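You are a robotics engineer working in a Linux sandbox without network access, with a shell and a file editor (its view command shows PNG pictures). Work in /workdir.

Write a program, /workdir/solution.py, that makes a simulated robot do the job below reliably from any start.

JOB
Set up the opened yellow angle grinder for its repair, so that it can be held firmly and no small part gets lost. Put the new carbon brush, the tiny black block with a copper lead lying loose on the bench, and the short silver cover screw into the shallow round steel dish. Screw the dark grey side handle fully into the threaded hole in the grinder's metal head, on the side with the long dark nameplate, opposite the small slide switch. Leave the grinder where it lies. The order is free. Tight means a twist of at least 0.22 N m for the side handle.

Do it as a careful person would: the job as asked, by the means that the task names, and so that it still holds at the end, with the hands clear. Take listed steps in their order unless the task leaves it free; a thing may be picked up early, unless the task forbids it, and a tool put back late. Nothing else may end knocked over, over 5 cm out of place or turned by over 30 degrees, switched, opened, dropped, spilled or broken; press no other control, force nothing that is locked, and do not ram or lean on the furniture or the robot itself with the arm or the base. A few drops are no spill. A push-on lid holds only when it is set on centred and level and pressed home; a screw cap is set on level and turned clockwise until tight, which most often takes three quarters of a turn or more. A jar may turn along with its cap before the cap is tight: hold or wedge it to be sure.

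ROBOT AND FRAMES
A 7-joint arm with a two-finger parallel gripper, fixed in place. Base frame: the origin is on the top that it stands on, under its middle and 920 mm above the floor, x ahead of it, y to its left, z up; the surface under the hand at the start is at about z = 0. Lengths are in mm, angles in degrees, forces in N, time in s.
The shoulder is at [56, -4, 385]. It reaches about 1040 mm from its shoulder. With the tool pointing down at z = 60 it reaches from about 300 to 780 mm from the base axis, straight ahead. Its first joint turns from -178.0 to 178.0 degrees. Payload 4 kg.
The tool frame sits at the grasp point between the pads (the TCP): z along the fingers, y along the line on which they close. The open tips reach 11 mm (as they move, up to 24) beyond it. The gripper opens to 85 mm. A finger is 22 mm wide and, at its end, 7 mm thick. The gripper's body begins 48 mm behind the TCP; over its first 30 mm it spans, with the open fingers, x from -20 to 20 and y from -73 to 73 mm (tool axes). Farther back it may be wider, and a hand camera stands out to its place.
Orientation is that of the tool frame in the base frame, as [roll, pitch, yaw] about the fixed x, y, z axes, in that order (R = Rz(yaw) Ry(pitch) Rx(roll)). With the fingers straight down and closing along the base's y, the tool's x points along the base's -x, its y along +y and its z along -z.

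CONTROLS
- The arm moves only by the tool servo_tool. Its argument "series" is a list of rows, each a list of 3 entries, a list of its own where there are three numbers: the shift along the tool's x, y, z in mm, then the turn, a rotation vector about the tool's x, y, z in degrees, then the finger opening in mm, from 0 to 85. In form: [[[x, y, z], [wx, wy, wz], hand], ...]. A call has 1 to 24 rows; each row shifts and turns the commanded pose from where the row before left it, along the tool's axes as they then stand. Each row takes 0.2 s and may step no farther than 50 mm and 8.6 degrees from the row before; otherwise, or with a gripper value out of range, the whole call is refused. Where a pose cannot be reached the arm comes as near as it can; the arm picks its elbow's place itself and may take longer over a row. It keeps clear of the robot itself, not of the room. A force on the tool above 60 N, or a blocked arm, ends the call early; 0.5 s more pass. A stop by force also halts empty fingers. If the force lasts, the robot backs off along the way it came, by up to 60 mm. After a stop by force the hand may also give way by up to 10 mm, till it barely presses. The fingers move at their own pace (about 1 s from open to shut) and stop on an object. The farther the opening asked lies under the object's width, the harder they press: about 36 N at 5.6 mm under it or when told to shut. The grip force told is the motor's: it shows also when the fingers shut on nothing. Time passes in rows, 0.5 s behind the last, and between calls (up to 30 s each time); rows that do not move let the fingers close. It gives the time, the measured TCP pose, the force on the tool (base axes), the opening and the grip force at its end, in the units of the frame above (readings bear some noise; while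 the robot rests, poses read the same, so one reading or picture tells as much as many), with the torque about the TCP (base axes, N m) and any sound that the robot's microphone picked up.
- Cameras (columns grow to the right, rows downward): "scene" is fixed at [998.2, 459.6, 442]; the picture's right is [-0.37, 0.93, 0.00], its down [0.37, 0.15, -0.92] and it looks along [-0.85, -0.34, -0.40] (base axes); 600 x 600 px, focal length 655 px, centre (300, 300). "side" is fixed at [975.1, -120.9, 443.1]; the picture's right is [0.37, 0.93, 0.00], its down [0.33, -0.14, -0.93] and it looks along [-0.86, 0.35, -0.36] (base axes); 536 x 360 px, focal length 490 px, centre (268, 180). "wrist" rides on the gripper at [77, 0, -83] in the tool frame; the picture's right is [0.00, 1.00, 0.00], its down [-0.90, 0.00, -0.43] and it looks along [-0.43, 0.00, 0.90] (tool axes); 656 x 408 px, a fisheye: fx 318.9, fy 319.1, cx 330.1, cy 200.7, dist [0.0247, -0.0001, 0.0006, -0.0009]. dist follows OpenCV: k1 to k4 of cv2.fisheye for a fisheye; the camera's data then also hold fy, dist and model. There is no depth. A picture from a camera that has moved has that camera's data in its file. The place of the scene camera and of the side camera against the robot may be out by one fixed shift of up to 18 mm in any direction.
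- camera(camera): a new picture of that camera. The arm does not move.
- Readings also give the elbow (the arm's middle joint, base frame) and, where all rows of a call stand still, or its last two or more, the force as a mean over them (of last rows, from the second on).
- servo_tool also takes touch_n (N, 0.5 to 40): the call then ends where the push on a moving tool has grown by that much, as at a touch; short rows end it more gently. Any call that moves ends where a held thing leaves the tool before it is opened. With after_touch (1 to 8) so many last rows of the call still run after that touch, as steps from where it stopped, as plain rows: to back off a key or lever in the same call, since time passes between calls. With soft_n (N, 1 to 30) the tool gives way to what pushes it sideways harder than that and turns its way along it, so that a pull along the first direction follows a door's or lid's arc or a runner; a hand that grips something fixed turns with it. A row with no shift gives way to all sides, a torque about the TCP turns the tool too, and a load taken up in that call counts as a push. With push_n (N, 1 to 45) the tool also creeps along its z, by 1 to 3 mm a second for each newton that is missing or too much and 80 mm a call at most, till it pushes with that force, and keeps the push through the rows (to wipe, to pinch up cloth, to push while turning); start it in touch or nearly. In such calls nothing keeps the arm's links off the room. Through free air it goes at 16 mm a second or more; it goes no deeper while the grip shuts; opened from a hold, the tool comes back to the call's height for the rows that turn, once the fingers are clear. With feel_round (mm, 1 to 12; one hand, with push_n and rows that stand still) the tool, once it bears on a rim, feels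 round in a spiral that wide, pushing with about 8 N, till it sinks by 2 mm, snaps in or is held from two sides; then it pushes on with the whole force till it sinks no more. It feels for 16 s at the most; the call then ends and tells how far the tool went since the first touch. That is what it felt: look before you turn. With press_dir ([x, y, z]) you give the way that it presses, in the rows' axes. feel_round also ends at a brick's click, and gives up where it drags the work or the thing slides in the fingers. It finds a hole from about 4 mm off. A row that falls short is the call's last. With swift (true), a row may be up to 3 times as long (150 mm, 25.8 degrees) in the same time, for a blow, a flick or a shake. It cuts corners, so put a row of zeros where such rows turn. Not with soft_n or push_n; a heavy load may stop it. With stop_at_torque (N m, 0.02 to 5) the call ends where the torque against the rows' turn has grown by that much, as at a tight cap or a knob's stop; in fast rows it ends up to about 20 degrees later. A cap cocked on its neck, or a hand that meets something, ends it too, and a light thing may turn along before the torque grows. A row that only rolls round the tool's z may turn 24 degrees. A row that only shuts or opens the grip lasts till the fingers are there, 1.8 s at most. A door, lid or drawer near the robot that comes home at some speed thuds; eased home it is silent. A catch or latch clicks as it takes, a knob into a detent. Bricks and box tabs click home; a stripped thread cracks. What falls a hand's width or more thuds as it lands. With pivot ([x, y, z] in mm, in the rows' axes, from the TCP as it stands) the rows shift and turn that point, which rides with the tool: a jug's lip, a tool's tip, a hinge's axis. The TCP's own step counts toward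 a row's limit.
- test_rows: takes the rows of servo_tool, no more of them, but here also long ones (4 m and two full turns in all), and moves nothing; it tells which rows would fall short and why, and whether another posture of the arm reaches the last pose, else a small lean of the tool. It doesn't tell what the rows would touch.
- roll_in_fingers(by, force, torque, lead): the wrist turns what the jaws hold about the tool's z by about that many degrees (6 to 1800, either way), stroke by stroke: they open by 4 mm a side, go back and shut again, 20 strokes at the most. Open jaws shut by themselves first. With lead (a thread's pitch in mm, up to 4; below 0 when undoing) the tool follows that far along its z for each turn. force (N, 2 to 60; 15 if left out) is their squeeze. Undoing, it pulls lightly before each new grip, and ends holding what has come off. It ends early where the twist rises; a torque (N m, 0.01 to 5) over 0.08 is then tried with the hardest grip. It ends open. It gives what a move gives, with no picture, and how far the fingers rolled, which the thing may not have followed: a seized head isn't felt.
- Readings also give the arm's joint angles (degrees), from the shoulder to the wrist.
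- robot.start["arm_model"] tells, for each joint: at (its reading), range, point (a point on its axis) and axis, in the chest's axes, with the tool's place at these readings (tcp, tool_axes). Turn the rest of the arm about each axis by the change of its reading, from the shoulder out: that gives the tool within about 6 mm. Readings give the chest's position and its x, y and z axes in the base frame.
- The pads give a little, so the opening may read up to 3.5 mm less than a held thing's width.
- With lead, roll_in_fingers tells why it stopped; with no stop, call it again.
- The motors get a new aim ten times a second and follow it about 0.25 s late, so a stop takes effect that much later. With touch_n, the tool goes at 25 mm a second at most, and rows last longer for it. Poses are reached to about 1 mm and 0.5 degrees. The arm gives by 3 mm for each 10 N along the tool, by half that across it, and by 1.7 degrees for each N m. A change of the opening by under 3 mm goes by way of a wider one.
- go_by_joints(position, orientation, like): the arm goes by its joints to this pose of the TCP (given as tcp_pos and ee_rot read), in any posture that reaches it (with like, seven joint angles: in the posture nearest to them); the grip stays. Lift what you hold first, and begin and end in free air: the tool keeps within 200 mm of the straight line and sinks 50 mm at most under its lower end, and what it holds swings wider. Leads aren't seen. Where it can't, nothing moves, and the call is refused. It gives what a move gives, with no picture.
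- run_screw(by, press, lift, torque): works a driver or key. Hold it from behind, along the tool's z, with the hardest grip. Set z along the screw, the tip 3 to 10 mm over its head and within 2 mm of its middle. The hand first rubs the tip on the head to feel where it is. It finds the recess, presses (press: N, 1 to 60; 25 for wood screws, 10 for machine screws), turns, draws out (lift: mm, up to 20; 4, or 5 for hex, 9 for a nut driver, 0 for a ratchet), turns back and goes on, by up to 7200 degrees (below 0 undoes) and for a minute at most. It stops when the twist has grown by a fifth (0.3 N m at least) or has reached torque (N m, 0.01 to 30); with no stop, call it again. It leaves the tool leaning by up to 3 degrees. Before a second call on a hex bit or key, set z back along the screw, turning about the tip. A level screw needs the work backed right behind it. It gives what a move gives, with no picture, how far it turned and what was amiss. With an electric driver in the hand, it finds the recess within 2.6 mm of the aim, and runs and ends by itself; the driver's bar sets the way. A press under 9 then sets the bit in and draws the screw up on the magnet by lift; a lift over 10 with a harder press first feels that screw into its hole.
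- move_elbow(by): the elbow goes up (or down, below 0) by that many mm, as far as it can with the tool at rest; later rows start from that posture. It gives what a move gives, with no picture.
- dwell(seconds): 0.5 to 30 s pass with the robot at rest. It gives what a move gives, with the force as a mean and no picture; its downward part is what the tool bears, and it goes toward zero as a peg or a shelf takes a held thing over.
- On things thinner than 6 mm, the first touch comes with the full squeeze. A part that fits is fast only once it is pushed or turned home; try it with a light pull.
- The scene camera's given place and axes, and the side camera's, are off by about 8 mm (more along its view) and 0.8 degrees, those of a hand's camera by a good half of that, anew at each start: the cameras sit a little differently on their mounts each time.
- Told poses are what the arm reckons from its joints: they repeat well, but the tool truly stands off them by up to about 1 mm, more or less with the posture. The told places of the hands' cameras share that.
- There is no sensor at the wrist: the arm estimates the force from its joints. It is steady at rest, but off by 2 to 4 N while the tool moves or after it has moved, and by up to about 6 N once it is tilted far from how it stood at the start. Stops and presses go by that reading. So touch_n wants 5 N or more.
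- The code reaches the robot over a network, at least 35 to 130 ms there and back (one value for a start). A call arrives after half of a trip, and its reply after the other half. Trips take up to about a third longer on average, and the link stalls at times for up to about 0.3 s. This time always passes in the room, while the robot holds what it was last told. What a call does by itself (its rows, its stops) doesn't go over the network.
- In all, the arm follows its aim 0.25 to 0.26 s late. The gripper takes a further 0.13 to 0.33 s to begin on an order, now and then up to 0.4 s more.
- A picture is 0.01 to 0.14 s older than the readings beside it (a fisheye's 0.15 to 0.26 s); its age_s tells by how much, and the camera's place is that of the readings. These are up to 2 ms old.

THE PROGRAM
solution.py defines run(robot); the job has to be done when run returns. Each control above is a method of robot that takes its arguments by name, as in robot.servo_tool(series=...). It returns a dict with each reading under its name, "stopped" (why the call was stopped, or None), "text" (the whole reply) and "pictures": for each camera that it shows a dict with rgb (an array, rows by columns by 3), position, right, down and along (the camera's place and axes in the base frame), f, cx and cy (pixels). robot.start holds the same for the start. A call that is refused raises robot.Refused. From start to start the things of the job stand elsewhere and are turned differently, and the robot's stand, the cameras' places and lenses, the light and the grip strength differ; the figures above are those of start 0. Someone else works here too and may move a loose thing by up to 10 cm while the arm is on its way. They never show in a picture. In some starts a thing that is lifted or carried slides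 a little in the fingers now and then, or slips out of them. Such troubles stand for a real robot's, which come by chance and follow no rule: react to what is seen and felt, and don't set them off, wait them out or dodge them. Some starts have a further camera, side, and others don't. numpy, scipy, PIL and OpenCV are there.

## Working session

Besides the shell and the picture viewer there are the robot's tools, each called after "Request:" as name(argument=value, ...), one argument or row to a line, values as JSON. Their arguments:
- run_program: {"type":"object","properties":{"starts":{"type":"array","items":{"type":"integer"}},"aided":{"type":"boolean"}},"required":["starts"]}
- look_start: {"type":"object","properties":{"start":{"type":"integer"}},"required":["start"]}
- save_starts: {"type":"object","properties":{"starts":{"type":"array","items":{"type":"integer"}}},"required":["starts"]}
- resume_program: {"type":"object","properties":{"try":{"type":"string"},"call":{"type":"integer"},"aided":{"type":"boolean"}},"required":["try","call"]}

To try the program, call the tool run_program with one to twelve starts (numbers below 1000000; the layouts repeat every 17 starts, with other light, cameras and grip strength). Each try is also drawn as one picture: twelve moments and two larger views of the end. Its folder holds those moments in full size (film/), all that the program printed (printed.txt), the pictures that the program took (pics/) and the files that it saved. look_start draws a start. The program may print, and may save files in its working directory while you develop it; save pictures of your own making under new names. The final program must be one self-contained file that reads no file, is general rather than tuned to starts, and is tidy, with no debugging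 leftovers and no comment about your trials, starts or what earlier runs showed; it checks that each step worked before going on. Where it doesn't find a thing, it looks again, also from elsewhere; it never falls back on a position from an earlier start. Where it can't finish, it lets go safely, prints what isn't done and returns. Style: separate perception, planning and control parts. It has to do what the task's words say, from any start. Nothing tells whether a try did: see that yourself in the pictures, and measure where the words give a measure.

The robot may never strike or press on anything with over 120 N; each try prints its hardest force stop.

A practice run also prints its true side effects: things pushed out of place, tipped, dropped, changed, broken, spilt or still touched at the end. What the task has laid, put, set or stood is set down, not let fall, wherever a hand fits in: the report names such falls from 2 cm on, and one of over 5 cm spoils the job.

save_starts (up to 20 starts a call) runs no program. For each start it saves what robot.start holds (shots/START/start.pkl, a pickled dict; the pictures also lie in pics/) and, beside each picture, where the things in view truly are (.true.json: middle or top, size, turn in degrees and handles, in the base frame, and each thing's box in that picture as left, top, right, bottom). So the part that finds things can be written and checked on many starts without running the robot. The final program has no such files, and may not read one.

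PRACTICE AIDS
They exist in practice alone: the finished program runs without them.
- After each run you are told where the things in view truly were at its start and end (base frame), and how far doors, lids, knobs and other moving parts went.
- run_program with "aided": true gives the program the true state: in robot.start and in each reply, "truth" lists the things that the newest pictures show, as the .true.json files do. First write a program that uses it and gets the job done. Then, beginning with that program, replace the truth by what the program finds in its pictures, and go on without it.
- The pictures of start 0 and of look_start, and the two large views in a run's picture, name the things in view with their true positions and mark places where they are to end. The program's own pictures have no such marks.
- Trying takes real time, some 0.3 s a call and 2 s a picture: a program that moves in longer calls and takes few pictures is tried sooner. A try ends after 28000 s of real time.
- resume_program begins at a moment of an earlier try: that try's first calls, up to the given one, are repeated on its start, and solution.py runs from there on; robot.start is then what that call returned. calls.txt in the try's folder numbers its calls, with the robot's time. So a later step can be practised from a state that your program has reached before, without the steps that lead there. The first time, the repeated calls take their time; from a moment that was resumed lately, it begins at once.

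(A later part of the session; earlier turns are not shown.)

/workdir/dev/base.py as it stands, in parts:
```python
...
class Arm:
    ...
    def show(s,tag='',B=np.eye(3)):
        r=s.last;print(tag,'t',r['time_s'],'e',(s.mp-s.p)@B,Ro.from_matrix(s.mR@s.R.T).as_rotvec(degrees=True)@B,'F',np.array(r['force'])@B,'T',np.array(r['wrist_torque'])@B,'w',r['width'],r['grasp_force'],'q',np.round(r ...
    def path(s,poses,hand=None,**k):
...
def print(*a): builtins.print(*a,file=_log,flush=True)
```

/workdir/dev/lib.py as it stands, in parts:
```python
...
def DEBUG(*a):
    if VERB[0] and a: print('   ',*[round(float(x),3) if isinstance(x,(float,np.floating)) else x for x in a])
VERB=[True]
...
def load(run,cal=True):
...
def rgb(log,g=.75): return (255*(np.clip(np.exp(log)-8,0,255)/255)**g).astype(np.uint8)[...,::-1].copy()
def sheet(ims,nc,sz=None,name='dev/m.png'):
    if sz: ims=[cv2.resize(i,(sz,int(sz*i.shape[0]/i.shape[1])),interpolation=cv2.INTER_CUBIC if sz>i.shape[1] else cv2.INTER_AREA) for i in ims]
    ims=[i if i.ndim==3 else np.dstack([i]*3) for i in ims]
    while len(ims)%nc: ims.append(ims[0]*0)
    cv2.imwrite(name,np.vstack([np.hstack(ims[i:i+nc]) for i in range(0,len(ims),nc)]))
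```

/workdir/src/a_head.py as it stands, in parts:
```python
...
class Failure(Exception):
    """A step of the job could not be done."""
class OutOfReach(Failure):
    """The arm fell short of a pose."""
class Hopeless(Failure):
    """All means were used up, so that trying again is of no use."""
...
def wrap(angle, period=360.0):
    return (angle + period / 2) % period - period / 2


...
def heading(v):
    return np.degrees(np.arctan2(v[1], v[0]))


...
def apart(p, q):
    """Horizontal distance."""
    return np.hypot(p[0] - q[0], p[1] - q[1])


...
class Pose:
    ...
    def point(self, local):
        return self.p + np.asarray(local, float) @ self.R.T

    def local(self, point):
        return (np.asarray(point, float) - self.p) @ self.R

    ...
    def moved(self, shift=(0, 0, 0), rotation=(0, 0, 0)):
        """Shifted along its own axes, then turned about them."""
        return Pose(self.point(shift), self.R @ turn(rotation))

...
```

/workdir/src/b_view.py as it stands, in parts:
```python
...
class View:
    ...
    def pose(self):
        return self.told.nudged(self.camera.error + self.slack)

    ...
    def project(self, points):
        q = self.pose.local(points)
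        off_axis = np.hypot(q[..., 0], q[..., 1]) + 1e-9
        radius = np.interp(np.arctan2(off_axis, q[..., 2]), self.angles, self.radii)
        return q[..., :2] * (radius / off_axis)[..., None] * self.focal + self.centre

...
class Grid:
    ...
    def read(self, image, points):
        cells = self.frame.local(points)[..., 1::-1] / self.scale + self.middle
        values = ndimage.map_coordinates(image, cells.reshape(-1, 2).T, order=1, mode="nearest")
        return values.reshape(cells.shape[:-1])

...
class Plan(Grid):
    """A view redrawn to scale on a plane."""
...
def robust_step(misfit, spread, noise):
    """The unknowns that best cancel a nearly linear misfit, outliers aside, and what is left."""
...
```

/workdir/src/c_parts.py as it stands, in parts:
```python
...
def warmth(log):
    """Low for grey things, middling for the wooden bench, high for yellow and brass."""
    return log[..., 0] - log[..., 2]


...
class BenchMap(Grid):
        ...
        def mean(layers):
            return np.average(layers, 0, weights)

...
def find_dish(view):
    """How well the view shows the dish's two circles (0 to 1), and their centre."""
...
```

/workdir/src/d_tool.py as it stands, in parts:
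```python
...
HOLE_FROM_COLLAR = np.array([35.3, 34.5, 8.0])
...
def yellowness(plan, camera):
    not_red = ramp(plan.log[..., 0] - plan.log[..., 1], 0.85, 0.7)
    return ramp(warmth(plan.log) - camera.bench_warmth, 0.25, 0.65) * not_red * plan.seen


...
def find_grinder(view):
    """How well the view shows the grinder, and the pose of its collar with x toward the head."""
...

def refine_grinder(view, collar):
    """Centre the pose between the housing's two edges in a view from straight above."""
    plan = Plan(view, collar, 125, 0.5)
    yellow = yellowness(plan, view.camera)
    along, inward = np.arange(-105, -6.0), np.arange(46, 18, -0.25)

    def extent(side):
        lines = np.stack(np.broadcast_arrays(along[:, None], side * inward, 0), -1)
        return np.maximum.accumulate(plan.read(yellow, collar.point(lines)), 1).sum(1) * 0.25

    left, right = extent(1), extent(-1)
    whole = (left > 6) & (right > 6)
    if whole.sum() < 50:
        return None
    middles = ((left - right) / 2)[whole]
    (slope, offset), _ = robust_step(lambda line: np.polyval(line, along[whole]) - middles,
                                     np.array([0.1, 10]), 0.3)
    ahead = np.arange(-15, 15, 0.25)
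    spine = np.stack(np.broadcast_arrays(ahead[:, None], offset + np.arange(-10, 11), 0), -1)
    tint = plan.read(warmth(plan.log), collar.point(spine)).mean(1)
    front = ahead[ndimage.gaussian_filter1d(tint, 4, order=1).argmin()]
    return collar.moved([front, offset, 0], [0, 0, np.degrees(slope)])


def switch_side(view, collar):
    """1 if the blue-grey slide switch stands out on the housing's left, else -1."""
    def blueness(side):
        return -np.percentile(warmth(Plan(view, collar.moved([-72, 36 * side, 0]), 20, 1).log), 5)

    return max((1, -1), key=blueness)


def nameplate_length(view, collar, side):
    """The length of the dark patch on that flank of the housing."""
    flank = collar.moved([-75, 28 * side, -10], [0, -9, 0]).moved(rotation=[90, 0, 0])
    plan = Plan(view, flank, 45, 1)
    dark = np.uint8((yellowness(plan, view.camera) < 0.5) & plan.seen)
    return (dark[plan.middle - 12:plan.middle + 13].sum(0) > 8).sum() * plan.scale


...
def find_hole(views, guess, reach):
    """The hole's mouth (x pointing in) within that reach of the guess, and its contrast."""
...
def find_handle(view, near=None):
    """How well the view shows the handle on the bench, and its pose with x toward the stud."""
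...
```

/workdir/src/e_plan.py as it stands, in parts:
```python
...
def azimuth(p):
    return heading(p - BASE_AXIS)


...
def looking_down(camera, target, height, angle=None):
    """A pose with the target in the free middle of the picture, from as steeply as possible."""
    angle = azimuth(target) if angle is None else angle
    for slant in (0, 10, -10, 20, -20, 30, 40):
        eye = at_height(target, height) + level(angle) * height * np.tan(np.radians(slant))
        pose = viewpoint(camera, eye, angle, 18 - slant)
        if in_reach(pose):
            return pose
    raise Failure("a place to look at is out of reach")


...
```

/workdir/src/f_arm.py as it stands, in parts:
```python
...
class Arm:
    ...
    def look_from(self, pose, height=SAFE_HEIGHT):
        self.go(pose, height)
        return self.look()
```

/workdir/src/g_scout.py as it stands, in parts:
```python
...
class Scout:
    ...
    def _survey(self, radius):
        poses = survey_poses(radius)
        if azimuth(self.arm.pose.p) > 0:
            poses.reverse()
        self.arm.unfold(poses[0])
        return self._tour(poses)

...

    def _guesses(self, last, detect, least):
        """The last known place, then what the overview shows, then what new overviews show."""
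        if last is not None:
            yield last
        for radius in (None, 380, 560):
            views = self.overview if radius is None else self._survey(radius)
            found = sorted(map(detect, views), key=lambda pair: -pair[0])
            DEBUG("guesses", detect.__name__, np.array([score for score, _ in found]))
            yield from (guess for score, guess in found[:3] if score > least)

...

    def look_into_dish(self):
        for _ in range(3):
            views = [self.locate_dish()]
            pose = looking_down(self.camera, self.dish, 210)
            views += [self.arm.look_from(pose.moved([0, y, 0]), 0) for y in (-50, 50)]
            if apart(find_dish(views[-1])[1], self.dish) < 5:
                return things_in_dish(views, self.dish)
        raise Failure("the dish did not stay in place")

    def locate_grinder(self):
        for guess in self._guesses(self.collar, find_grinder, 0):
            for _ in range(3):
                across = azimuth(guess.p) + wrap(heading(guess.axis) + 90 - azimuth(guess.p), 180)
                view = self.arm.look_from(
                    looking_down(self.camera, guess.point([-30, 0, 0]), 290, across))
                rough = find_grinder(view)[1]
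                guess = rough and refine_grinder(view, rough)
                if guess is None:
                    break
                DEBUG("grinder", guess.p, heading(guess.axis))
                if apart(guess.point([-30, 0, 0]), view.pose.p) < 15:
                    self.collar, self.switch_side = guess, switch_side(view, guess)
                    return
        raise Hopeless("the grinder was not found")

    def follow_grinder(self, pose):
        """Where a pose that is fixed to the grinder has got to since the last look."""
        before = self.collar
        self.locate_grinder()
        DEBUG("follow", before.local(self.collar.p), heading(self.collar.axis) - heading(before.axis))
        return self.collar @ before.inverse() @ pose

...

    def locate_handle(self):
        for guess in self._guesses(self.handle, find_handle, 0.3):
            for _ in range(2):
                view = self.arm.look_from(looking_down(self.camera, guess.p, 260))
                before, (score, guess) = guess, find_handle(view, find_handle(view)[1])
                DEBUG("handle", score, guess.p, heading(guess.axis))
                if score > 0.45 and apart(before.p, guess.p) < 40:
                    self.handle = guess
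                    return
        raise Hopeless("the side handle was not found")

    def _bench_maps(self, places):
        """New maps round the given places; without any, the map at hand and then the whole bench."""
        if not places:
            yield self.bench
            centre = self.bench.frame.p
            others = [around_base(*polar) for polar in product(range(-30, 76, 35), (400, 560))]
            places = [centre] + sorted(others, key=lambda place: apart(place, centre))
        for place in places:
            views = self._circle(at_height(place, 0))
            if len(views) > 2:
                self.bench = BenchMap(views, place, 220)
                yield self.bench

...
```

```bash
cd /workdir && cat src/h_job.py src/f_arm.py
```

```text
# ------------------------------------------------------------ control: the job

TIGHT = 0.22


def is_tight(twists):
    """Whether the last readings are surely above a tight twist: the fewer, the higher."""
    return any(np.mean(twists[-count:]) > factor * TIGHT
               for count, factor in ((1, 3.5), (2, 2.3), (9, 1.3)))


class Stowing:
    """Puts one small part into the dish."""

    def __init__(self, arm, scout, kind, side):
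        self.arm, self.scout, self.kind, self.side = arm, scout, kind, side
        self.title = f"putting the {kind.name} into the dish"
        self.taken_at = self.there_before = None
        self.likely_places = []

    def attempt(self):
        if not self._has_arrived():
            self._pick()
            self._place()
            if not self._has_arrived():
                raise Failure("it is not seen in the dish")

    def recover(self):
        """Lay a held part back where it was taken, and get the hand clear."""
        if self.arm.holding:
            self.arm.go(self.taken_at.shifted(30 * UP))
            self.arm.lower(self.taken_at.p[2])
        self.arm.withdraw()

    def _has_arrived(self):
        """Whether the dish holds something that it didn't hold at the first look."""
        things = self.scout.look_into_dish()
        if self.there_before is None:
            self.there_before = things
        return any(all(apart(thing, old) > 22 for old in self.there_before) for thing in things)

    def _pick(self):
        arm, scout = self.arm, self.scout
        sighting = scout.locate_part(self.kind, self.likely_places)
        self.likely_places = list(np.linspace(sighting.pose.p, scout.dish, 3))
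        pinch = pinch_pose(sighting.pose, scout.bench, scout.obstacles)
        DEBUG("pinch", sighting.pose.p, heading(sighting.pose.axis), heading(pinch.axis))
        arm.opening = PINCH_OPENING
        arm.go(pinch.shifted(45 * UP))
        if not still_lies(self.kind, sighting, arm.look()):
            raise Failure("it was gone when the hand came")
        arm.touch_down(TIP_REACH)
        DEBUG("touched", arm.pose.p)
        arm.move(arm.aim.shifted(2 * UP))
        self.taken_at = arm.aim
        arm.set_fingers(0)
        DEBUG("gripped", arm.width, arm.pose.p, arm.force)
        if not self.kind.widths[0] < arm.width < self.kind.widths[1]:
            arm.set_fingers(PINCH_OPENING)
            raise Failure("the fingers missed it")

    def _place(self):
        arm, scout = self.arm, self.scout
        for _ in range(4):
            goal = over_dish(scout.dish, self.side)
            arm.go(goal, scout.obstacles.carrying_height(arm.pose, goal), step=25)
            if not self.arm.holding:
                raise Failure("it slipped out of the fingers")
            score, dish = find_dish(arm.look())
            DEBUG("overdish", score, dish, arm.width)
            if score < 0.4:
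                scout.locate_dish()
            elif apart(dish, scout.dish) > 8:
                scout.dish = dish
            else:
                arm.touch_down(self.taken_at.p[2] + DISH_FLOOR_HEIGHT)
                DEBUG("set", arm.pose.p)
                arm.move(arm.aim.shifted(UP))
                return arm.withdraw()
        raise Failure("the dish did not stay in place")


class Mounting:
    """Screws the side handle into the grinder's head."""

    title = "screwing in the side handle"
    PITCH = 1.25
    PECKS = ((0, 0), (0, 0.9), (0, -0.9), (0.9, 0), (-0.9, 0), (0, 1.8), (0, -1.8),
             (1, 1), (-1, -1), (-1, 1), (1, -1))

    def __init__(self, arm, scout):
        self.arm, self.scout = arm, scout
        self.hole = self.held = self.taken_at = None
        self.depth, self.roll, self.swing = None, 0.0, (0, 0)
        self.threaded, self.run_in, self.squeeze = False, 0.0, 0.0

    def attempt(self):
        if not self.threaded:
            self.hole = self.scout.locate_hole()
            self._pick()
            self._insert()
            self._let_go()
        self.hole = self.scout.follow_grinder(self.hole)
        self._straddle_handle()
        self._tighten()
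        self._let_go()
        if self.run_in < 720:
            raise Failure("the handle went stiff before it was fully in")

    def recover(self):
        """Let go of a threaded handle; lay a loose one back where it was taken."""
        arm = self.arm
        if self.arm.holding and not self.threaded:
            self._back_out()
            arm.go(self.taken_at.shifted(50 * UP) @ self.held.inverse(), step=25)
            arm.lower(arm.aim.p[2] - 54)
        self._let_go()

    def _pick(self):
        arm, scout = self.arm, self.scout
        scout.locate_handle()
        grip = handle_grip(scout.handle)
        arm.opening = KNOB_OPENING
        arm.go(grip.shifted(60 * UP))
        score, handle = find_handle(arm.look(), scout.handle)
        DEBUG("hover", score, handle.p, heading(handle.axis))
        if score < 0.3 or apart(handle.p, scout.handle.p) > 8:
            raise Failure("the handle was gone when the hand came")
        arm.opening = BARREL_OPENING
        arm.reach_down(grip.p[2])
        self.taken_at, self.held, self.depth = scout.handle, grip.inverse() @ scout.handle, None
        self._grip(25, 37)

    def _grip(self, least, most):
        self.arm.set_fingers(0)
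        if not least < self.arm.width < most:
            self.arm.set_fingers(KNOB_OPENING)
            raise Failure("the fingers missed the handle")
        self.squeeze = self.arm.squeeze

    def _insert(self):
        """Find the hole with the stud, and start the thread."""
        self.arm.go(self._viewpoints()[0], step=25)
        entries = 0
        for y, z in self.PECKS:
            seen = self._aim()
            self.hole = seen.moved([0, y, z])
            self._slide_to(-7)
            if not self._push(6):
                if self._thread_takes():
                    return
                entries += 1
            self._back_out()
            self.hole = seen
            if entries == 2:
                raise Failure("the thread did not take")
        raise Failure("the stud did not go into the hole")

    def _viewpoints(self):
        return hole_viewpoints(self.arm.camera, self.hole, 28, 102, 12, (-40, 40, 0))

    def _aim(self):
        """Measure the handle and the hole in the same posture, so that the errors cancel."""
        views = [self.arm.look_from(pose, 0) for pose in self._viewpoints()]
        if not self.arm.holding:
            raise Failure("the handle slipped out of the fingers")
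        tool = views[-1].tool
        handle, fit = fit_held_handle(views[-1], tool @ self.held)
        DEBUG("held", fit, (tool @ self.held).local(handle.point([STUD_TIP, 0, 0])), np.degrees(handle.axis[2]))
        if fit < 0.55:
            raise Failure("the handle is not clearly seen in the fingers")
        self.held = tool.inverse() @ Pose(handle.p, frame_along(handle.axis))
        if abs(np.degrees(np.arcsin(handle.axis[2]))) > 15:
            raise Failure("the handle has tipped too far in the fingers")
        hole, contrast = find_hole(views, self.hole, (5, 6, 2.5))
        DEBUG("aim", hole.p, self.hole.local(hole.p), contrast)
        if contrast < 0.25:
            raise Failure("the hole was lost from sight")
        return hole

    def _tool(self):
        return stud_at(self.hole, self.held, self.depth, self.roll)

    def _slide_to(self, depth):
        self.depth = depth
        self.arm.move(self._tool(), step=4, rest=2)

    def _roll_to(self, roll, in_thread=False):
        """Swing the hand about the stud."""
        by = roll - self.roll
        advance = self.PITCH * by / 360 * in_thread
        path = [stud_at(self.hole, self.held, self.depth + advance * t, self.roll + by * t)
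                for t in shares(0, abs(by), 1)]
        self.depth, self.roll = self.depth + advance, roll
        self.arm.follow(path)

    def _back_out(self):
        if self.depth is not None:
            if self.roll:
                self._roll_to(self.swing[0] - 3)
            self._slide_to(-14)
            self._roll_to(0)
            self.depth = None

    def _resistance(self):
        """The push against the stud, from the force reading and from the arm's give."""
        lag = (self.arm.aim.p - self.arm.pose.p) @ self.hole.axis
        return 1.5 * lag - self.arm.force @ self.hole.axis

    def _push(self, limit):
        """Inch forward to that depth; True if the stud comes to bear on something before."""
        arm, felt = self.arm, []
        while self.depth < limit:
            if self.depth < -1:
                tip = self.hole.local((arm.pose @ self.held).point([STUD_TIP, 0, 0]))
                arm.aim = arm.aim.shifted(self.hole.R @ (tip * [0, 0.5, 0.5]))
            self._slide_to(self.depth + 1)
            felt.append(self._resistance())
            DEBUG("  push", self.depth, felt[-1], self.hole.local((arm.pose @ self.held).point([STUD_TIP, 0, 0])), arm.force @ self.hole.R)
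            if len(felt) > 3 and felt[-1] > np.median(felt[:7]) + 3.5:
                return True
        return False

    def _widest_swing(self):
        def limit(sign):
            for angle in (45, 35, 25, 15):
                if self.arm.can_follow([stud_at(self.hole, self.held, self.depth, sign * roll)
                                        for roll in range(5, angle + 6, 5)]):
                    return sign * angle
            return 0

        swing = limit(-1), limit(1)
        if np.ptp(swing) < 30:
            raise Failure("the arm can't swing about the hole")
        return swing

    def _thread_takes(self):
        """Turn the stud under a light push; it has taken if the grinder follows a light pull."""
        self._slide_to(4)
        self.swing = self._widest_swing()
        self._roll_to(self.swing[0])
        self._push(14)
        self._roll_to(self.swing[1], in_thread=True)
        self._slide_to(self.depth)
        pushed, pressed, before = self.depth, self._resistance(), self.arm.look()
        while self.depth > pushed - 9 and self._resistance() > pressed - 10:
            self._slide_to(self.depth - 1.5)
            DEBUG("  pull", self.depth, self._resistance(), self.hole.local((self.arm.pose @ self.held).point([STUD_TIP, 0, 0])), self.arm.force @ self.hole.R)
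        came_out = -advance_seen(before, self.arm.look(), self.hole.moved(rotation=[self.roll, 0, 0]))
        DEBUG("pull", self.swing, pushed, pressed, came_out)
        self.threaded = self.arm.holding and abs(came_out) < 1.5
        if self.threaded:
            self._slide_to(pushed - 2.5)
        return self.threaded

    def _twist(self):
        """The twist against the turn, from the torque reading and from the arm's give."""
        lag = rotvec(self.arm.aim.R @ self.arm.pose.R.T) @ self.hole.axis
        return (lag / 1.7 - self.arm.torque @ self.hole.axis) / 2

    def _tighten(self):
        """Stroke by stroke, till the twist exceeds what the free strokes took at the same angle."""
        self.swing = self._widest_swing()
        rolls, strokes, excess = np.linspace(*self.swing, 10)[1:], [], [0] * 9
        while len(strokes) * np.ptp(self.swing) < 1800:
            self.arm.set_fingers(KNOB_OPENING)
            self._roll_to(self.swing[0])
            self._grip(25, 48)
            twists = []
            for roll, usual in zip(rolls, np.median([0 * rolls] + strokes[:8], 0)):
                self._roll_to(roll, in_thread=True)
                twists.append(self._twist())
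                excess.append(twists[-1] - usual)
                self.run_in += (rolls[1] - rolls[0]) * (excess[-1] < TIGHT)
                if is_tight(excess):
                    DEBUG("tight", len(strokes), np.array(excess[-12:]), self.run_in, self.arm.width, DEBUG.grip)
                    return
            DEBUG("stroke", len(strokes), np.array(twists), self.arm.force @ self.hole.R, self.hole.local((self.arm.pose @ self.held).point([STUD_TIP, 0, 0])), self.arm.width)
            strokes.append(twists)
        raise Hopeless("the handle did not come tight")

    def _straddle_handle(self):
        """Set the open fingers round the threaded handle, wherever the grinder lies by now."""
        self.hole = self.scout.follow_grinder(self.hole)
        self.held = turning_grip(self.squeeze).inverse()
        self.arm.opening = KNOB_OPENING
        self.arm.go(self._tool())

    def _let_go(self):
        self.arm.set_fingers(max(self.arm.opening, KNOB_OPENING))
        if self.roll:
            self._roll_to(0)
        DEBUG.look(self.arm)
        self.arm.withdraw()


def persevere(step, attempts=6):
    """Try a step till it is done. Returns None, or the reason why it isn't."""
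    for _ in range(attempts):
        try:
            return step.attempt()
        except Failure as failure:
            reason = failure
        DEBUG("FAILED", step.title, reason)
        try:
            step.recover()
        except Failure:
            DEBUG("RECOVERY FAILED")
            step.recover()
        if isinstance(reason, Hopeless):
            break
    return reason


def stand_clear(arm):
    """Set down whatever is still held, if there is something under it, and lift the hand."""
    with suppress(Failure, arm.robot.Refused):
        if not arm.holding or arm.lower(TIP_REACH - 6):
            arm.withdraw()
            arm.rise(250)


def run(robot):
    arm = Arm(robot)
    scout = Scout(arm)
    steps = [Stowing(arm, scout, Brush, -1), Stowing(arm, scout, Screw, 1), Mounting(arm, scout)]
    try:
        scout.get_bearings()
        while steps:
            reason, title = persevere(steps[0]), steps.pop(0).title
            print(f"Not done: {title} ({reason})." if reason else f"Done: {title}.")
        if len(scout.look_into_dish()) < 2:
            print("Not done: at the last look, the dish does not show both small parts.")
    except (Failure, robot.Refused) as failure:
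        for title in [step.title for step in steps] or ["the last look into the dish"]:
            print(f"Not done: {title} ({failure}).")
    finally:
        stand_clear(arm)


# ------------------------------------------------------------ control: the arm


class Arm:
    """Moves in the base frame. It tracks the commanded pose, from which the rows count."""

    def __init__(self, robot):
        self.robot = robot
        self._read(robot.start)
        self.aim, self.opening = self.pose, 85.0
        self.mounts = [self.pose.inverse() @ told_pose(robot.start["pictures"]["wrist"])]
        self.camera = HandCamera(self.mounts[0])

    def _read(self, reply):
        R = Rotation.from_euler("xyz", reply["ee_rot"], degrees=True).as_matrix()
        self.pose = Pose(np.array(reply["tcp_pos"], float), R)
        self.force = np.array(reply.get("mean force", reply["force"]), float)
        self.torque = np.array(reply["wrist_torque"], float)
        self.width, self.squeeze = reply["width"], reply["grasp_force"]

    @property
    def holding(self):
        return self.opening == 0 and self.width > 1.5

    def _rows(self, path):
        """The rows for a path, rounded as the robot rounds them, and where they lead."""
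        rows, aim = [], self.aim
        for pose in path:
            shift, rotation = aim.local(pose.p).round(1), rotvec(aim.R.T @ pose.R).round(1)
            rows.append([shift.tolist(), rotation.tolist(), float(self.opening)])
            aim = aim.moved(shift, rotation)
        return rows, aim

    def can_follow(self, path):
        rows, _ = self._rows(path[::-(len(path) // 24 + 1)][::-1])
        return "fall short" not in self.robot.test_rows(series=rows)["text"]

    def follow(self, path, **guards):
        """Go along the path; True if a guard ended the move. Any other stop is a Failure."""
        for first in range(0, len(path), 24):
            rows, aim = self._rows(path[first:first + 24])
            reply = self.robot.servo_tool(series=rows, **guards)
            self._read(reply)
            short = "out of reach" in reply["text"]
            self.aim = self.pose if short or reply["stopped"] else aim
            if short:
                raise OutOfReach("a pose was out of reach")
            if reply["stopped"] and not guards:
                raise Failure(f"the arm stopped ({reply['stopped']})")
            if reply["stopped"]:
                return True
        return False

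    def move(self, goal, step=20, rest=0):
        self.follow(line(self.aim, goal, step) + [goal] * rest)

    def go(self, goal, height=SAFE_HEIGHT, step=40):
        """Across the bench no lower than that height, and warily down to the goal."""
        self.aim, over = self.pose, raised(goal, height)
        try:
            self.follow(hop(self.aim, over, height, step) + [over])
        except OutOfReach:
            self.unfold(raised(goal, 240))
            self.follow(hop(self.aim, over, height, step) + [over])
        self.reach_down(goal.p[2])

    def unfold(self, goal):
        """If it can, go to the goal with the elbow up and the wrist in the middle of its range."""
        with suppress(OutOfReach):
            self.rise(240)
        with suppress(self.robot.Refused):
            self._read(self.robot.go_by_joints(
                position=goal.p.tolist(), like=[azimuth(goal.p), 10, 0, 105, 0, 45, 0],
                orientation=Rotation.from_matrix(goal.R).as_euler("xyz", degrees=True).tolist()))
        self.aim = self.pose

    def rise(self, z):
        if self.aim.p[2] < z:
            self.move(raised(self.aim, z))

    def lower(self, z, force=5, step=4):
        """Straight down to that height, or to a touch before it; True at a touch."""
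        start, goal = self.aim, Pose(at_height(self.aim.p, z), self.aim.R)
        touched = self.follow(line(start, goal, step) + [goal], touch_n=force)
        if touched:
            self.aim = Pose(at_height(start.p, self.pose.p[2]), start.R)
        return touched

    def reach_down(self, z):
        """Down to that height through what should be free air; a stray force reading is passed."""
        while self.aim.p[2] > z + 0.5:
            before = self.pose.p[2]
            if self.lower(z, 9) and before - self.pose.p[2] < 2:
                raise Failure("something is in the way of the hand")

    def touch_down(self, z):
        """Gently down, till the hand touches at about that height."""
        self.reach_down(z + 7)
        for _ in range(2):
            if not self.lower(z - 6, step=1.2):
                raise Failure("nothing was felt under the fingers")
            if self.pose.p[2] < z + 2.5:
                return

    def withdraw(self):
        """Let go, rise, and open wide so that the camera has a free view."""
        if self.opening == 0:
            self.set_fingers(min(1.3 * self.width + 8, 85))
        self.rise(SAFE_HEIGHT)
        self.set_fingers(85)

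    def set_fingers(self, opening):
        self.opening = opening
        self.follow([self.aim])

    def look(self):
        picture = self.robot.camera(camera="wrist")["pictures"]["wrist"]
        self.mounts.append(self.pose.inverse() @ told_pose(picture))
        self.camera.told_mount = Pose(
            np.mean([mount.p for mount in self.mounts], 0),
            Rotation.from_matrix([mount.R for mount in self.mounts]).mean().as_matrix())
        DEBUG.shot(self, picture)
        return View(picture, self.camera, self.width)

    def look_from(self, pose, height=SAFE_HEIGHT):
        self.go(pose, height)
        return self.look()
```

```bash
cd /workdir && for r in 016_start20 016_start21 016_start24 016_start33; do grep -h "\] grinder\|follow\|FAILED\|>>" runs/$r/log.txt | cut -c1-170; echo; done; python3 - <<'EOF'
import json,glob
f=sorted(glob.glob('/workdir/shots/0/**/*.true.json',recursive=True))[0]
T=json.load(open(f))
T=T if isinstance(T,list) else T.get('things',T)
for t in T:
    if 'grinder' in t['name'] or 'thread' in t['name']: print(t)
EOF
```

```text
[22 56s #9] grinder [465.84  11.43  50.  ] -133.62
[24 59s #10] grinder [480.06  27.56  50.  ] -134.45
[26 61s #11] grinder [477.35  25.26  50.  ] -134.52
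[86 176s #29] grinder [478.13  25.73  50.  ] -134.44
[150 283s #40] grinder [478.4   24.63  50.  ] -134.34
[150 283s #40] follow [0.6  0.97 0.  ] 0.1
[152 285s #41] grinder [478.98  25.07  50.  ] -134.35
[152 285s #41] follow [-0.71  0.1   0.  ] -0.01

[21 50s #9] grinder [479.55  28.21  50.  ] -134.58
[23 53s #10] grinder [477.29  26.07  50.  ] -134.39
[87 170s #31] grinder [477.44  26.14  50.  ] -134.5
[150 274s #42] grinder [478.92  24.98  50.  ] -133.76
[150 274s #42] follow [-0.21  1.87  0.  ] 0.74
[152 276s #43] grinder [478.78  25.04  50.  ] -133.91
[152 276s #43] follow [ 0.05 -0.14  0.  ] -0.15

[22 58s #9] grinder [478.29  26.45  50.  ] -134.27
[82 177s #27] grinder [477.8   25.88  50.  ] -134.42
[146 288s #38] grinder [478.8   24.72  50.  ] -133.9
[146 288s #38] follow [0.13 1.52 0.  ] 0.53
[148 290s #39] grinder [478.68  24.41  50.  ] -133.97
[148 290s #39] follow [0.31 0.13 0.  ] -0.07

[22 55s #9] grinder [514.32  62.89  50.  ] -134.66
[24 57s #10] grinder [512.54  60.8   50.  ] -134.37
[85 175s #28] grinder [512.58  60.86  50.  ] -134.45
[167 302s #42] grinder [513.68  59.95  50.  ] -133.88
[167 302s #42] follow [-0.12  1.42  0.  ] 0.57
[169 304s #43] grinder [513.97  60.19  50.  ] -133.85
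[169 304s #43] follow [-0.38  0.04  0.  ] 0.04

{'name': 'side handle thread', 'centre': [475.0, -21.0, 58.0], 'size': [14.0, 14.0, 7.0], 'yaw': 45.0, 'tilt': 89, 'foot_top_z': [50.0, 66.0]}
{'name': 'angle grinder', 'centre': [521.0, 70.0, 39.0], 'size': [76.0, 66.0, 279.0], 'yaw': 135.0, 'tilt': 99, 'foot_top_z': [-15.0, 93.0], 'box': [90, 339, 185, 541]}
{'name': 'grinder switch', 'centre': [505.0, 102.0, 43.0], 'handles': [[497.0, 101.0, 44.0]], 'moves': 'slides', 'axis': [-0.69, -0.7, 0.15], 'now': -0.0, 'shut_open': [0.0, 12.0], 'box': [165, 417, 176, 439]}
```

```bash
cd /workdir && cat src/c_parts.py; cat src/a_head.py
```

```text
# ------------------------------------------- perception: small parts and dish

COMPASS = np.arange(0, 360, 10.0)
AROUND = np.array([level(angle) for angle in COMPASS])
DISH_RIM_RADIUS, DISH_RIM_HEIGHT = 74.3, 42.0
DISH_FLOOR_RADIUS, DISH_FLOOR_HEIGHT = 63.0, 14.0


def warmth(log):
    """Low for grey things, middling for the wooden bench, high for yellow and brass."""
    return log[..., 0] - log[..., 2]


def ramp(value, bad, good):
    return np.clip((value - bad) / (good - bad), 0, 1)


def rings(centre, radii):
    """Points by radius and compass direction."""
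    return centre + np.multiply.outer(radii, AROUND)


def strips(centre, radii, offsets):
    """Points by radius, sideways offset and compass direction."""
    return rings(centre, radii)[:, None] + np.multiply.outer(offsets, np.cross(UP, AROUND))


def long_axis(points):
    return np.linalg.eigh(np.cov(points.T))[1][:, -1]


class BenchMap(Grid):
    """Several views merged. They agree on the flat bench; where they don't, something lies."""

    def __init__(self, views, centre, half):
        super().__init__(lying(at_height(centre, 0), 0), half, 0.7)
        weights, grains, warmths, glints = [], [], [], []
        for view in views:
            flat = Plan(view, self.frame, half, self.scale)
            raised = Plan(view, self.frame.shifted(4 * UP), half, self.scale)
            sight = view.pose.p - self.points
            sharpness = sight[..., 2] / np.linalg.norm(sight, axis=-1) ** 3 * 250 ** 2
            seen = cv2.erode(np.uint8(flat.seen & raised.seen), self.disc(7))
            weights.append(np.float32(sharpness * seen + 1e-6))
            seamless = cv2.morphologyEx(self.blur(flat.grey, 0.6), cv2.MORPH_CLOSE, self.disc(3))
            grains.append(self.detail(seamless, 0.5, 4))
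            warmths.append(self.blur(warmth(raised.log), 1) - view.camera.bench_warmth)
            glints.append(self.detail(raised.log[..., 2], 1, 4))

        def mean(layers):
            return np.average(layers, 0, weights)

        self.covered = np.sort(weights, 0)[-2] > 0.12
        self.relief = np.sqrt(self.blur(mean((grains - mean(grains)) ** 2), 2))
        self.warmth = mean(warmths)
        self.glint = mean(glints)

    def specks(self):
        """Small things with bench round them: place, how free they lie, the bench's warmth."""
        for spot in self.peaks(self.relief * self.covered, 8, 0.05):
            relief = self.read(self.relief, rings(spot, np.arange(0, 30, 2)))
            around, stalk = np.percentile(relief[10:13], 75), relief.min(0).max()
            ground = np.median(self.read(self.warmth, rings(spot, [16, 20, 24])))
            free = (ramp(around / relief[0, 0], 0.5, 0.2) * ramp(stalk / relief[0, 0], 0.6, 0.25)
                    * ramp(abs(ground), 0.16, 0.1))
            if free:
                yield spot, free, ground

    def clutter(self, points):
        return ramp(self.read(self.relief, points), 0.03, 0.1).mean()


@dataclass
class Sighting:
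    """A small part: its pose (x along its length) and its most striking spot."""
    pose: Pose
    mark: np.ndarray
    score: float


class Brush:
    """A grey block with a brass tab off one corner."""
    name = "carbon brush"
    widths = 3.5, 22

    @staticmethod
    def match(bench, spot, ground):
        def coolness(radii):
            return ground - bench.read(bench.warmth, strips(spot, radii, [-2, 0, 2])).mean((0, 1))

        tab = bench.read(bench.warmth, rings(spot, [0, 1, 2, 3])).max() - ground
        block, beyond = coolness([11, 13, 15]), coolness([22, 24, 26])
        way = block.argmax()
        score = (ramp(tab, 0.07, 0.17) * ramp(block[way], 0.02, 0.09)
                 * ramp(np.minimum(block, beyond).max(), 0.15, 0.07))
        near = Grid(lying(spot + 12 * AROUND[way], 0), 10, 0.7).points.reshape(-1, 3)
        coolest = near[np.argsort(bench.read(bench.warmth, near))[:180]]
        middle = 0.7 * coolest.mean(0) + 0.3 * spot
        return Sighting(lying(middle, heading(long_axis(coolest))), spot, score)

    @staticmethod
    def marks(plan):
        return plan.peaks(plan.detail(warmth(plan.log), 1, 7) * plan.seen, 4, 0.12)


class Screw:
    """A glinting head with a short, thin, grey shank."""
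    name = "cover screw"
    widths = 1.5, 19

    @staticmethod
    def match(bench, spot, ground):
        glint = bench.read(bench.glint, rings(spot, [0, 1, 2, 3])).max()
        brass = bench.read(bench.warmth, rings(spot, np.arange(18))).max() - ground
        left, middle, right = bench.read(
            bench.warmth, strips(spot, np.arange(3, 12), [-4.5, 0, 4.5])).mean(0)
        shank = np.minimum(left, right) - middle
        long = bench.read(bench.warmth, strips(spot, np.arange(5, 26, 2), [-2, 0, 2])).mean((0, 1))
        score = (ramp(glint, 0.1, 0.3) * ramp(brass, 0.26, 0.16)
                 * ramp(shank.max(), 0, 0.05) * ramp(ground - long.min(), 0.14, 0.07))
        way = shank.argmax()
        return Sighting(lying(spot + 3 * AROUND[way], COMPASS[way]), spot, score)

    @staticmethod
    def marks(plan):
        return plan.peaks(plan.detail(plan.log[..., 2], 1.2, 5) * plan.seen, 2, 0.2)


def find_part(kind, bench, ruled_out):
    """The likeliest sighting of a part of that kind, or None."""
    best, best_score = None, 0.25
    for spot, free, ground in bench.specks():
        sighting = kind.match(bench, spot, ground)
        DEBUG(*[kind.name, spot, free, sighting.score] * int(sighting.score * free > 0.03))
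        if sighting.score * free > best_score and not ruled_out(spot):
            best, best_score = sighting, sighting.score * free
    return best


def still_lies(kind, sighting, view):
    return len(kind.marks(Plan(view, lying(at_height(sighting.mark, 4), 0), 7, 0.3))) > 0


def find_dish(view):
    """How well the view shows the dish's two circles (0 to 1), and their centre."""
    floor, rim = (Plan(view, lying(at_height(view.pose.p, z), 0), 1.6 * view.pose.p[2], 1.25)
                  for z in (DISH_FLOOR_HEIGHT, DISH_RIM_HEIGHT))
    offsets = Grid(lying(0 * UP, 0), DISH_RIM_RADIUS + 4, rim.scale).points + 1e-6

    def round_circle(image, radius, factor=1):
        ring = np.exp(-((np.linalg.norm(offsets, axis=-1) - radius) / 1.5) ** 2)
        return cv2.filter2D(np.float32(image), -1, ring * factor / ring.sum(),
                            borderType=cv2.BORDER_CONSTANT)

    slopes = np.gradient(floor.blur(floor.grey, 1.25))[::-1]
    steepness = np.hypot(*slopes) + 0.03
    edge = sum(round_circle(-slopes[k] / steepness * floor.seen, DISH_FLOOR_RADIUS,
                            unit(offsets)[..., k]) for k in (0, 1))
    edge /= np.maximum(round_circle(floor.seen, DISH_FLOOR_RADIUS), 0.55)
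    line = round_circle(np.clip(rim.detail(rim.grey, 0.6, 2.5) / 0.08, -1, 1) * rim.seen,
                        DISH_RIM_RADIUS)
    line /= np.maximum(round_circle(rim.seen, DISH_RIM_RADIUS), 0.55)
    _, best, _, cell = cv2.minMaxLoc((edge + line) / 2)
    return best, at_height(rim.point(cell), 0)


def things_in_dish(views, dish):
    """Where parts lie, from the dish's centre: unlike what its floor mirrors, they look sharp."""
    frame, sharp = lying(at_height(dish, DISH_FLOOR_HEIGHT + 3), 0), 0
    for view in views:
        plan = Plan(view, frame, DISH_FLOOR_RADIUS + 5, 0.4)
        at_rim = view.on_level(view.project(plan.points), DISH_RIM_HEIGHT)
        inside = ((apart(plan.points.T, dish) < DISH_FLOOR_RADIUS - 10)
                  & (apart(at_rim.T, dish) < DISH_RIM_RADIUS - 14)).T
        corners = cv2.cornerMinEigenVal(plan.detail(plan.grey, 0.5, 1.1), 21)
        sharp = np.maximum(sharp, np.sqrt(plan.blur(corners.clip(0), 2)) * (plan.seen & inside))
    DEBUG("sharp", *[np.append(p[:2] - dish[:2], plan.read(sharp, p) * 100) for p in plan.peaks(sharp, 14, 0)[:4]])
    return plan.peaks(sharp, 14, 0.023) - frame.p
"""Set up the angle grinder for its repair.

The carbon brush and the cover screw go into the steel dish, and the side
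handle is screwed into the grinder's head. Lengths are in mm, angles in degrees.
"""
from contextlib import suppress
from dataclasses import dataclass
from itertools import combinations, product

import cv2
import numpy as np
from scipy import ndimage
from scipy.optimize import least_squares
from scipy.spatial.transform import Rotation

# ------------------------------------------------------------------ geometry

UP = np.array([0.0, 0.0, 1.0])


class Failure(Exception):
    """A step of the job could not be done."""


class OutOfReach(Failure):
    """The arm fell short of a pose."""


class Hopeless(Failure):
    """All means were used up, so that trying again is of no use."""


def unit(v):
    return v / np.linalg.norm(v, axis=-1, keepdims=True)


def wrap(angle, period=360.0):
    return (angle + period / 2) % period - period / 2


def turn(rotvec):
    return Rotation.from_rotvec(np.asarray(rotvec, float), degrees=True).as_matrix()


def rotvec(matrix):
    return Rotation.from_matrix(matrix).as_rotvec(degrees=True)


def level(angle):
    """The horizontal unit vector with that heading."""
    return np.array([np.cos(np.radians(angle)), np.sin(np.radians(angle)), 0.0])


def heading(v):
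    return np.degrees(np.arctan2(v[1], v[0]))


def at_height(p, z):
    return np.array([p[0], p[1], z], float)


def apart(p, q):
    """Horizontal distance."""
    return np.hypot(p[0] - q[0], p[1] - q[1])


def frame_along(axis):
    """Columns: the axis, the level direction to its left, and the one above it."""
    left = unit(np.cross(UP, axis))
    return np.column_stack([axis, left, np.cross(axis, left)])


@dataclass
class Pose:
    p: np.ndarray
    R: np.ndarray

    def __matmul__(self, other):
        return Pose(self.point(other.p), self.R @ other.R)

    def inverse(self):
        return Pose(-self.R.T @ self.p, self.R.T)

    def point(self, local):
        return self.p + np.asarray(local, float) @ self.R.T

    def local(self, point):
        return (np.asarray(point, float) - self.p) @ self.R

    def shifted(self, by):
        """Shifted along the base axes."""
        return Pose(self.p + by, self.R)

    def moved(self, shift=(0, 0, 0), rotation=(0, 0, 0)):
        """Shifted along its own axes, then turned about them."""
        return Pose(self.point(shift), self.R @ turn(rotation))

    def nudged(self, change):
        return self.moved(change[:3], change[3:])

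    @property
    def axis(self):
        return self.R[:, 0]


def lying(p, angle):
    """A level pose whose x axis has that heading."""
    return Pose(np.asarray(p, float), frame_along(level(angle)))


def raised(pose, z):
    """The pose, lifted to that height if it is lower."""
    return Pose(at_height(pose.p, max(pose.p[2], z)), pose.R)
```

```bash
cd /workdir && grep "held\|aim\|push\|pull\|hole" runs/016_start33/log.txt | cut -c1-130 | head -50; grep -h "\] aim" runs/01[456]*/log.txt | cut -d']' -f3- | tr '\n' ';'
```

```text
[91 190s #30] hole [513.27  11.72  57.6 ] [-0.4 -0.7 -0.4] 0.67
[108 229s #35] held 0.86 [57.57 -0.51 -0.12] 0.35
[108 229s #35] aim [513.41  11.3   57.7 ] [-0.4  0.2  0.1] 0.68
[110 233s #35]   push -6 0.2 [-6.23 -0.14  0.37] [ 0.18 -0.07 -1.05]
[111 234s #35]   push -5 -1.27 [-4.73  0.2  -0.22] [ 1.01 -0.62 -0.34]
[112 235s #35]   push -4 -0.39 [-3.97 -0.73  0.37] [ 0.47 -0.82 -0.85]
[113 236s #35]   push -3 0.69 [-3.4   0.26 -0.13] [-0.06 -2.26 -1.3 ]
[114 238s #35]   push -2 0.68 [-1.92  0.17 -0.33] [-0.74 -0.71 -1.1 ]
[115 239s #35]   push -1 0.36 [-1.22 -0.54  0.27] [-0.   -0.13 -1.23]
[116 240s #35]   push 0 2.19 [-0.5   0.16  0.27] [-1.38  0.37 -0.95]
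[117 241s #35]   push 1 4.58 [ 0.05 -0.52  0.06] [-3.08 -0.39 -1.78]
[125 250s #38] held 0.85 [59.    0.03  0.02] 0.12
[125 250s #38] aim [513.48  11.23  58.5 ] [-0.1 -0.   0.8] 0.74
[127 254s #38]   push -6 -0.35 [-5.99 -0.24 -0.67] [ 0.24 -0.5  -1.05]
[128 255s #38]   push -5 0.18 [-4.99  0.6   0.13] [-0.2  -1.19 -0.41]
[129 256s #38]   push -4 0.15 [-4.29  0.17 -0.17] [ 0.19 -0.24 -1.28]
[130 257s #38]   push -3 -0.04 [-3.08  0.09  0.53] [ 0.07  0.23 -1.18]
[131 258s #38]   push -2 -0.49 [-2.1  -0.77 -0.27] [ 0.64 -0.1  -0.81]
[132 259s #38]   push -1 0.19 [-1.53  0.35 -0.37] [ 0.6   0.36 -0.87]
[133 260s #38]   push 0 -0.17 [ 0.03  0.2  -0.37] [ 0.01  0.07 -0.7 ]
[134 262s #38]   push 1 0.84 [ 1.01 -0.66  0.03] [-0.94  0.48 -0.92]
[135 263s #38]   push 2 0.47 [ 1.51  0.4  -0.17] [ 0.2  -0.97 -1.43]
[136 264s #38]   push 3 0.82 [ 2.86  0.17 -0.57] [-0.63 -1.75 -1.17]
[137 265s #38]   push 4 0.69 [ 3.7  -0.26 -0.17] [-0.24 -1.19 -1.17]
[138 266s #38]   push 5 -0.45 [ 5.05  0.08 -0.07] [ 0.26 -0.81 -1.17]
[139 268s #38]   push 6 0.76 [ 5.68 -0.56 -0.67] [-0.37 -0.54 -0.61]
[144 272s #38]   push 5.0 -1.94 [ 4.83  0.11 -0.75] [ 2.14 -1.07 -1.62]
[145 273s #38]   push 6.0 -1.07 [5.33 0.6  0.25] [ 2.05 -0.97 -0.93]
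[146 274s #38]   push 7.0 -1.98 [ 6.89  0.87 -0.25] [ 2.15 -1.72 -1.16]
[147 275s #38]   push 8.0 -2.32 [ 7.87  0.15 -0.55] [ 2.54  0.91 -0.58]
[148 276s #38]   push 9.0 -4.57 [ 9.09  0.33 -0.51] [ 4.37 -1.2  -0.93]
[149 277s #38]   push 10.0 -1.65 [ 9.48  0.42 -0.35] [ 2.35 -3.15 -2.64]
[150 279s #38]   push 11.0 2.52 [ 9.33  0.42 -0.16] [-0.09 -2.09 -1.19]
[154 284s #39]   pull 9.81 2.32 [ 9.82 -0.98  0.38] [-2.36 -1.57 -3.4 ]
[155 285s #39]   pull 8.31 -0.53 [ 9.07 -0.92 -0.27] [-0.63 -3.51 -3.04]
[156 286s #39]   pull 6.81 -4.39 [ 8.67 -1.04 -0.43] [ 1.72 -3.01 -3.65]
[157 287s #39]   pull 5.31 -9.04 [ 8.44 -1.2  -0.42] [ 4.39 -3.38 -4.29]
[158 287s #40] pull (-45, 45) 11.31 5.2 -0.0
 [-0.1  0.1  0.6] 0.72; [ 1.  -0.2 -1. ] 0.74; [-0.2  0.1  0.4] 0.72; [ 0.   0.1 -0.3] 0.75; [-0.1  0.1  0.3] 0.7; [-0.1 -0.1  0.1] 0.71; [ 0.   0.  -0.1] 0.74; [-0.7 -0.2  0.6] 0.71; [ 0.2 -0.3 -0.5] 0.64; [-0.5  0.2  0.3] 0.63; [-0.4  0.2 -0.3] 0.75; [ 0.1 -0.2 -0.2] 0.72; [ 0.   0.  -0.1] 0.59; [-0.7  0.1  0.6] 0.76; [-0.4 -0.1  1. ] 0.68; [-0.1 -0.2 -0.2] 0.67; [-0.6  0.1 -0.2] 0.56; [-0.8 -0.1  1.3] 0.68; [-0.5  0.2  0. ] 0.74; [-0.4  0.2  0.1] 0.68; [-0.1 -0.   0.8] 0.74;
```

```bash
cd /workdir && python3 - <<'EOF'
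def sub(p,a,b):
    s=open(p).read(); assert s.count(a)==1,(p,a,s.count(a)); open(p,'w').write(s.replace(a,b))
def between(p,a,b,new):
    s=open(p).read(); i=s.index(a); j=s.index(b,i); open(p,'w').write(s[:i]+new+s[j:])
sub('src/e_plan.py','raise Failure("a place to look at is out of reach")','raise OutOfReach("a place to look at is out of reach")')
between('src/g_scout.py','    def _guesses(','    def look_into_dish','''    def _guesses(self, last, detect):
        """The last known place, then what the overview shows, then what new overviews show."""
        if last is not None:
            yield last
        for radius in (None, 380, 560):
            views = self.overview if radius is None else self._survey(radius)
            found = sorted(map(detect, views), key=lambda pair: -pair[0])
            DEBUG("guesses", detect.__name__, np.array([score for score, _ in found]))
            yield from (guess for score, guess in found[:3] if score > 0.3)

    def _search(self, name, last, detect, confirm):
        """Take a close look at one guess after the other, till one is confirmed."""
        for guess in self._guesses(last, detect):
            with suppress(OutOfReach):
                result = confirm(guess)
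                if result:
                    return result
        raise Hopeless(f"the {name} was not found")

    def locate_dish(self):
        """Find the dish, and return the view that shows it."""
        def confirm(guess):
            view = self.arm.look_from(looking_down(self.camera, guess, 270))
            score, dish = find_dish(view)
            DEBUG("dish", score, dish)
            return (dish, view) if score > 0.4 else None

        self.dish, view = self._search("dish", self.dish, find_dish, confirm)
        return view

''')
between('src/g_scout.py','    def locate_grinder(','    def follow_grinder','''    def locate_grinder(self):
        def confirm(collar):
            for _ in range(4):
                across = azimuth(collar.p) + wrap(heading(collar.axis) + 90 - azimuth(collar.p), 180)
                view = self.arm.look_from(
                    looking_down(self.camera, collar.point([-30, 0, 0]), 290, across))
                score, collar = find_grinder(view)
                collar = refine_grinder(view, collar) if score > 0.38 else None
                DEBUG("grinder", score, collar and (collar.p, round(heading(collar.axis), 2)))
                if collar is None:
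                    break
                if apart(collar.point([-30, 0, 0]), view.pose.p) < 15:
                    return collar, switch_side(view, collar)
            return None

        self.collar, self.switch_side = self._search("grinder", self.collar, find_grinder, confirm)

''')
between('src/g_scout.py','    def locate_handle(','    def _bench_maps','''    def locate_handle(self):
        def confirm(guess):
            for _ in range(2):
                view = self.arm.look_from(looking_down(self.camera, guess.p, 260))
                before, (score, guess) = guess, find_handle(view, find_handle(view)[1])
                DEBUG("handle", score, guess.p, heading(guess.axis))
                if score > 0.45 and apart(before.p, guess.p) < 40:
                    return guess
            return None

        self.handle = self._search("side handle", self.handle, find_handle, confirm)

''')
between('src/d_tool.py','def refine_grinder(','def switch_side','''def housing_midline(plan, yellow, collar):
    """Slope and offset of the line midway between the housing's two edges, or None."""
    along, inward = np.arange(-105, -6.0), np.arange(46, 18, -0.25)

    def extent(side):
        lines = np.stack(np.broadcast_arrays(along[:, None], side * inward, 0), -1)
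        return np.maximum.accumulate(plan.read(yellow, collar.point(lines)), 1).sum(1) * 0.25

    left, right = extent(1), extent(-1)
    whole = (left > 6) & (right > 6)
    if whole.sum() < 50:
        return None
    middles = ((left - right) / 2)[whole]
    return robust_step(lambda line: np.polyval(line, along[whole]) - middles,
                       np.array([0.1, 10]), 0.3)[0]


def refine_grinder(view, collar):
    """The collar's exact pose in a view from straight above, or None."""
    plan = Plan(view, collar, 125, 0.5)
    yellow = yellowness(plan, view.camera)
    for _ in range(2):
        midline = housing_midline(plan, yellow, collar)
        if midline is None:
            return None
        collar = collar.moved([0, midline[1], 0], [0, 0, np.degrees(midline[0])])
    ahead = np.arange(-15, 15, 0.25)
    spine = np.stack(np.broadcast_arrays(ahead[:, None], np.arange(-10, 11), 0), -1)
    tint = plan.read(warmth(plan.log), collar.point(spine)).mean(1)
    return collar.moved([ahead[ndimage.gaussian_filter1d(tint, 4, order=1).argmin()], 0, 0])


''')
sub('src/d_tool.py','''    dark = np.uint8((yellowness(plan, view.camera) < 0.5) & plan.seen)
''','''    red = plan.log[..., 0]
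    dark = (yellowness(plan, view.camera) < 0.5) & (red < np.percentile(red, 80) - 0.3) & plan.seen
''')
sub('src/h_job.py','''        if not least < self.arm.width < most:
            self.arm.set_fingers''','''        if not least < self.arm.width < most:
            self.threaded = self.threaded and self.arm.holding
            self.arm.set_fingers''')
EOF
cat > dev/t_grind3.py <<'EOF'
exec(open('dev/lib.py').read())
VERB[0]=False
ims=[]
for run in sorted(glob.glob('runs/01[3-6]_start*')):
    if not os.path.exists(run+'/shots.pkl'): continue
    S,cam=load(run)
    k=next((i for i,s in enumerate(S) if s['tag']=='locate_hole'),None)
    # cover score: hide the grinder
    v=S[9]['v'] if k else S[-1]['v']
    sc,c=find_grinder(v);clear=v.clear.copy()
    px=v.project(c.point(list(product((-200,20),(-50,50),(-50,40)))))
    cv2.fillConvexPoly(v.clear,cv2.convexHull(px.astype(np.int32)),0)
    cov=find_grinder(v)[0];v.clear=clear
    if k is None: print(run[5:],'cover',round(cov,2));continue
    v=S[k-1]['v'];c=refine_grinder(v,find_grinder(v)[1]);side=switch_side(v,c)
    g=c.moved(HOLE_FROM_COLLAR*[1,-side,1],[0,0,90*side]);vs=[S[k]['v'],S[k+1]['v']]
    h,con=find_hole(vs,g,(5,6,4))
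    b=[round(-np.percentile(warmth(Plan(v, c.moved([-72, 36 * sd, 0]), 20, 1).log), 5),2) for sd in (side,-side)]
    print(run[5:],'cover',round(cov,2),side,np.array(b),[int(nameplate_length(w,c,-side)) for w in vs],g.local(h.p),round(con,2))
    if len(ims)<24: ims+=[rgb(Plan(w,c.moved([-75, -28 * side, -10], [0, -9, 0]).moved(rotation=[90, 0, 0]),45,1).log) for w in vs]
sheet(ims,8,180)
EOF
rm -f dev/m.png; python3 dev/t_grind3.py
```

```text
013_start1 cover 0.38 -1 [ 0.15 -0.17] [70, 65] [ 0.1  0.5 -0.5] 0.56
013_start14 cover 0.15 -1 [ 0.1  -0.24] [69, 66] [-0.1  0.7  1.1] 0.64
013_start3 cover 0.37 -1 [ 0.15 -0.19] [69, 66] [-0.7 -0.2  0.6] 0.63
014_start10 cover 0.17 -1 [ 0.11 -0.23] [69, 67] [-0.1 -0.9  0.2] 0.74
014_start2 cover 0.39 -1 [ 0.16 -0.19] [70, 68] [-1.3 -0.   1.2] 0.6
014_start5 cover 0.33 -1 [ 0.08 -0.27] [68, 68] [-0.8 -0.7  0.7] 0.69
014_start6 cover 0.39 -1 [ 0.07 -0.26] [69, 68] [0.2 0.2 0.6] 0.71
014_start7 cover 0.38 -1 [ 0.14 -0.2 ] [69, 67] [-0.3 -0.1 -0.3] 0.6
014_start9 cover 0.38 -1 [ 0.11 -0.21] [70, 67] [-0.7  0.3  0.5] 0.61
015_start11 cover 0.37 -1 [ 0.13 -0.19] [69, 68] [ 0.7 -0.3  0. ] 0.65
015_start13 cover 0.36 -1 [0.62 0.29] [69, 70] [0.1 0.5 0.4] 0.71
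015_start15 cover 0.11 -1 [ 0.2  -0.15] [69, 69] [-0.1  0.2  0.6] 0.67
015_start16 cover 0.19 -1 [ 0.08 -0.26] [69, 65] [-0.3  0.6  0.1] 0.53
015_start5 cover 0.33 -1 [ 0.08 -0.27] [69, 67] [-0.2 -0.6 -0.2] 0.71
016_start20 cover 0.37 -1 [-0.01 -0.34] [68, 64] [ 0.5 -0.  -0.3] 0.56
016_start21 cover 0.17 -1 [ 0.12 -0.23] [68, 68] [-0.5 -0.   0.3] 0.62
016_start22 cover 0.17 -1 [ 0.12 -0.16] [66, 65] [1.5 0.2 0. ] 0.43
016_start23 cover 0.39 -1 [ 0.13 -0.21] [69, 66] [ 0.2  0.1 -0.5] 0.65
016_start24 cover 0.15 -1 [ 0.14 -0.21] [69, 72] [ 0.1 -0.4  0.3] 0.75
016_start25 cover 0.38
016_start31 cover 0.39
016_start33 cover 0.18 -1 [ 0.16 -0.21] [70, 67] [-0.4 -0.5 -0.5] 0.67
```

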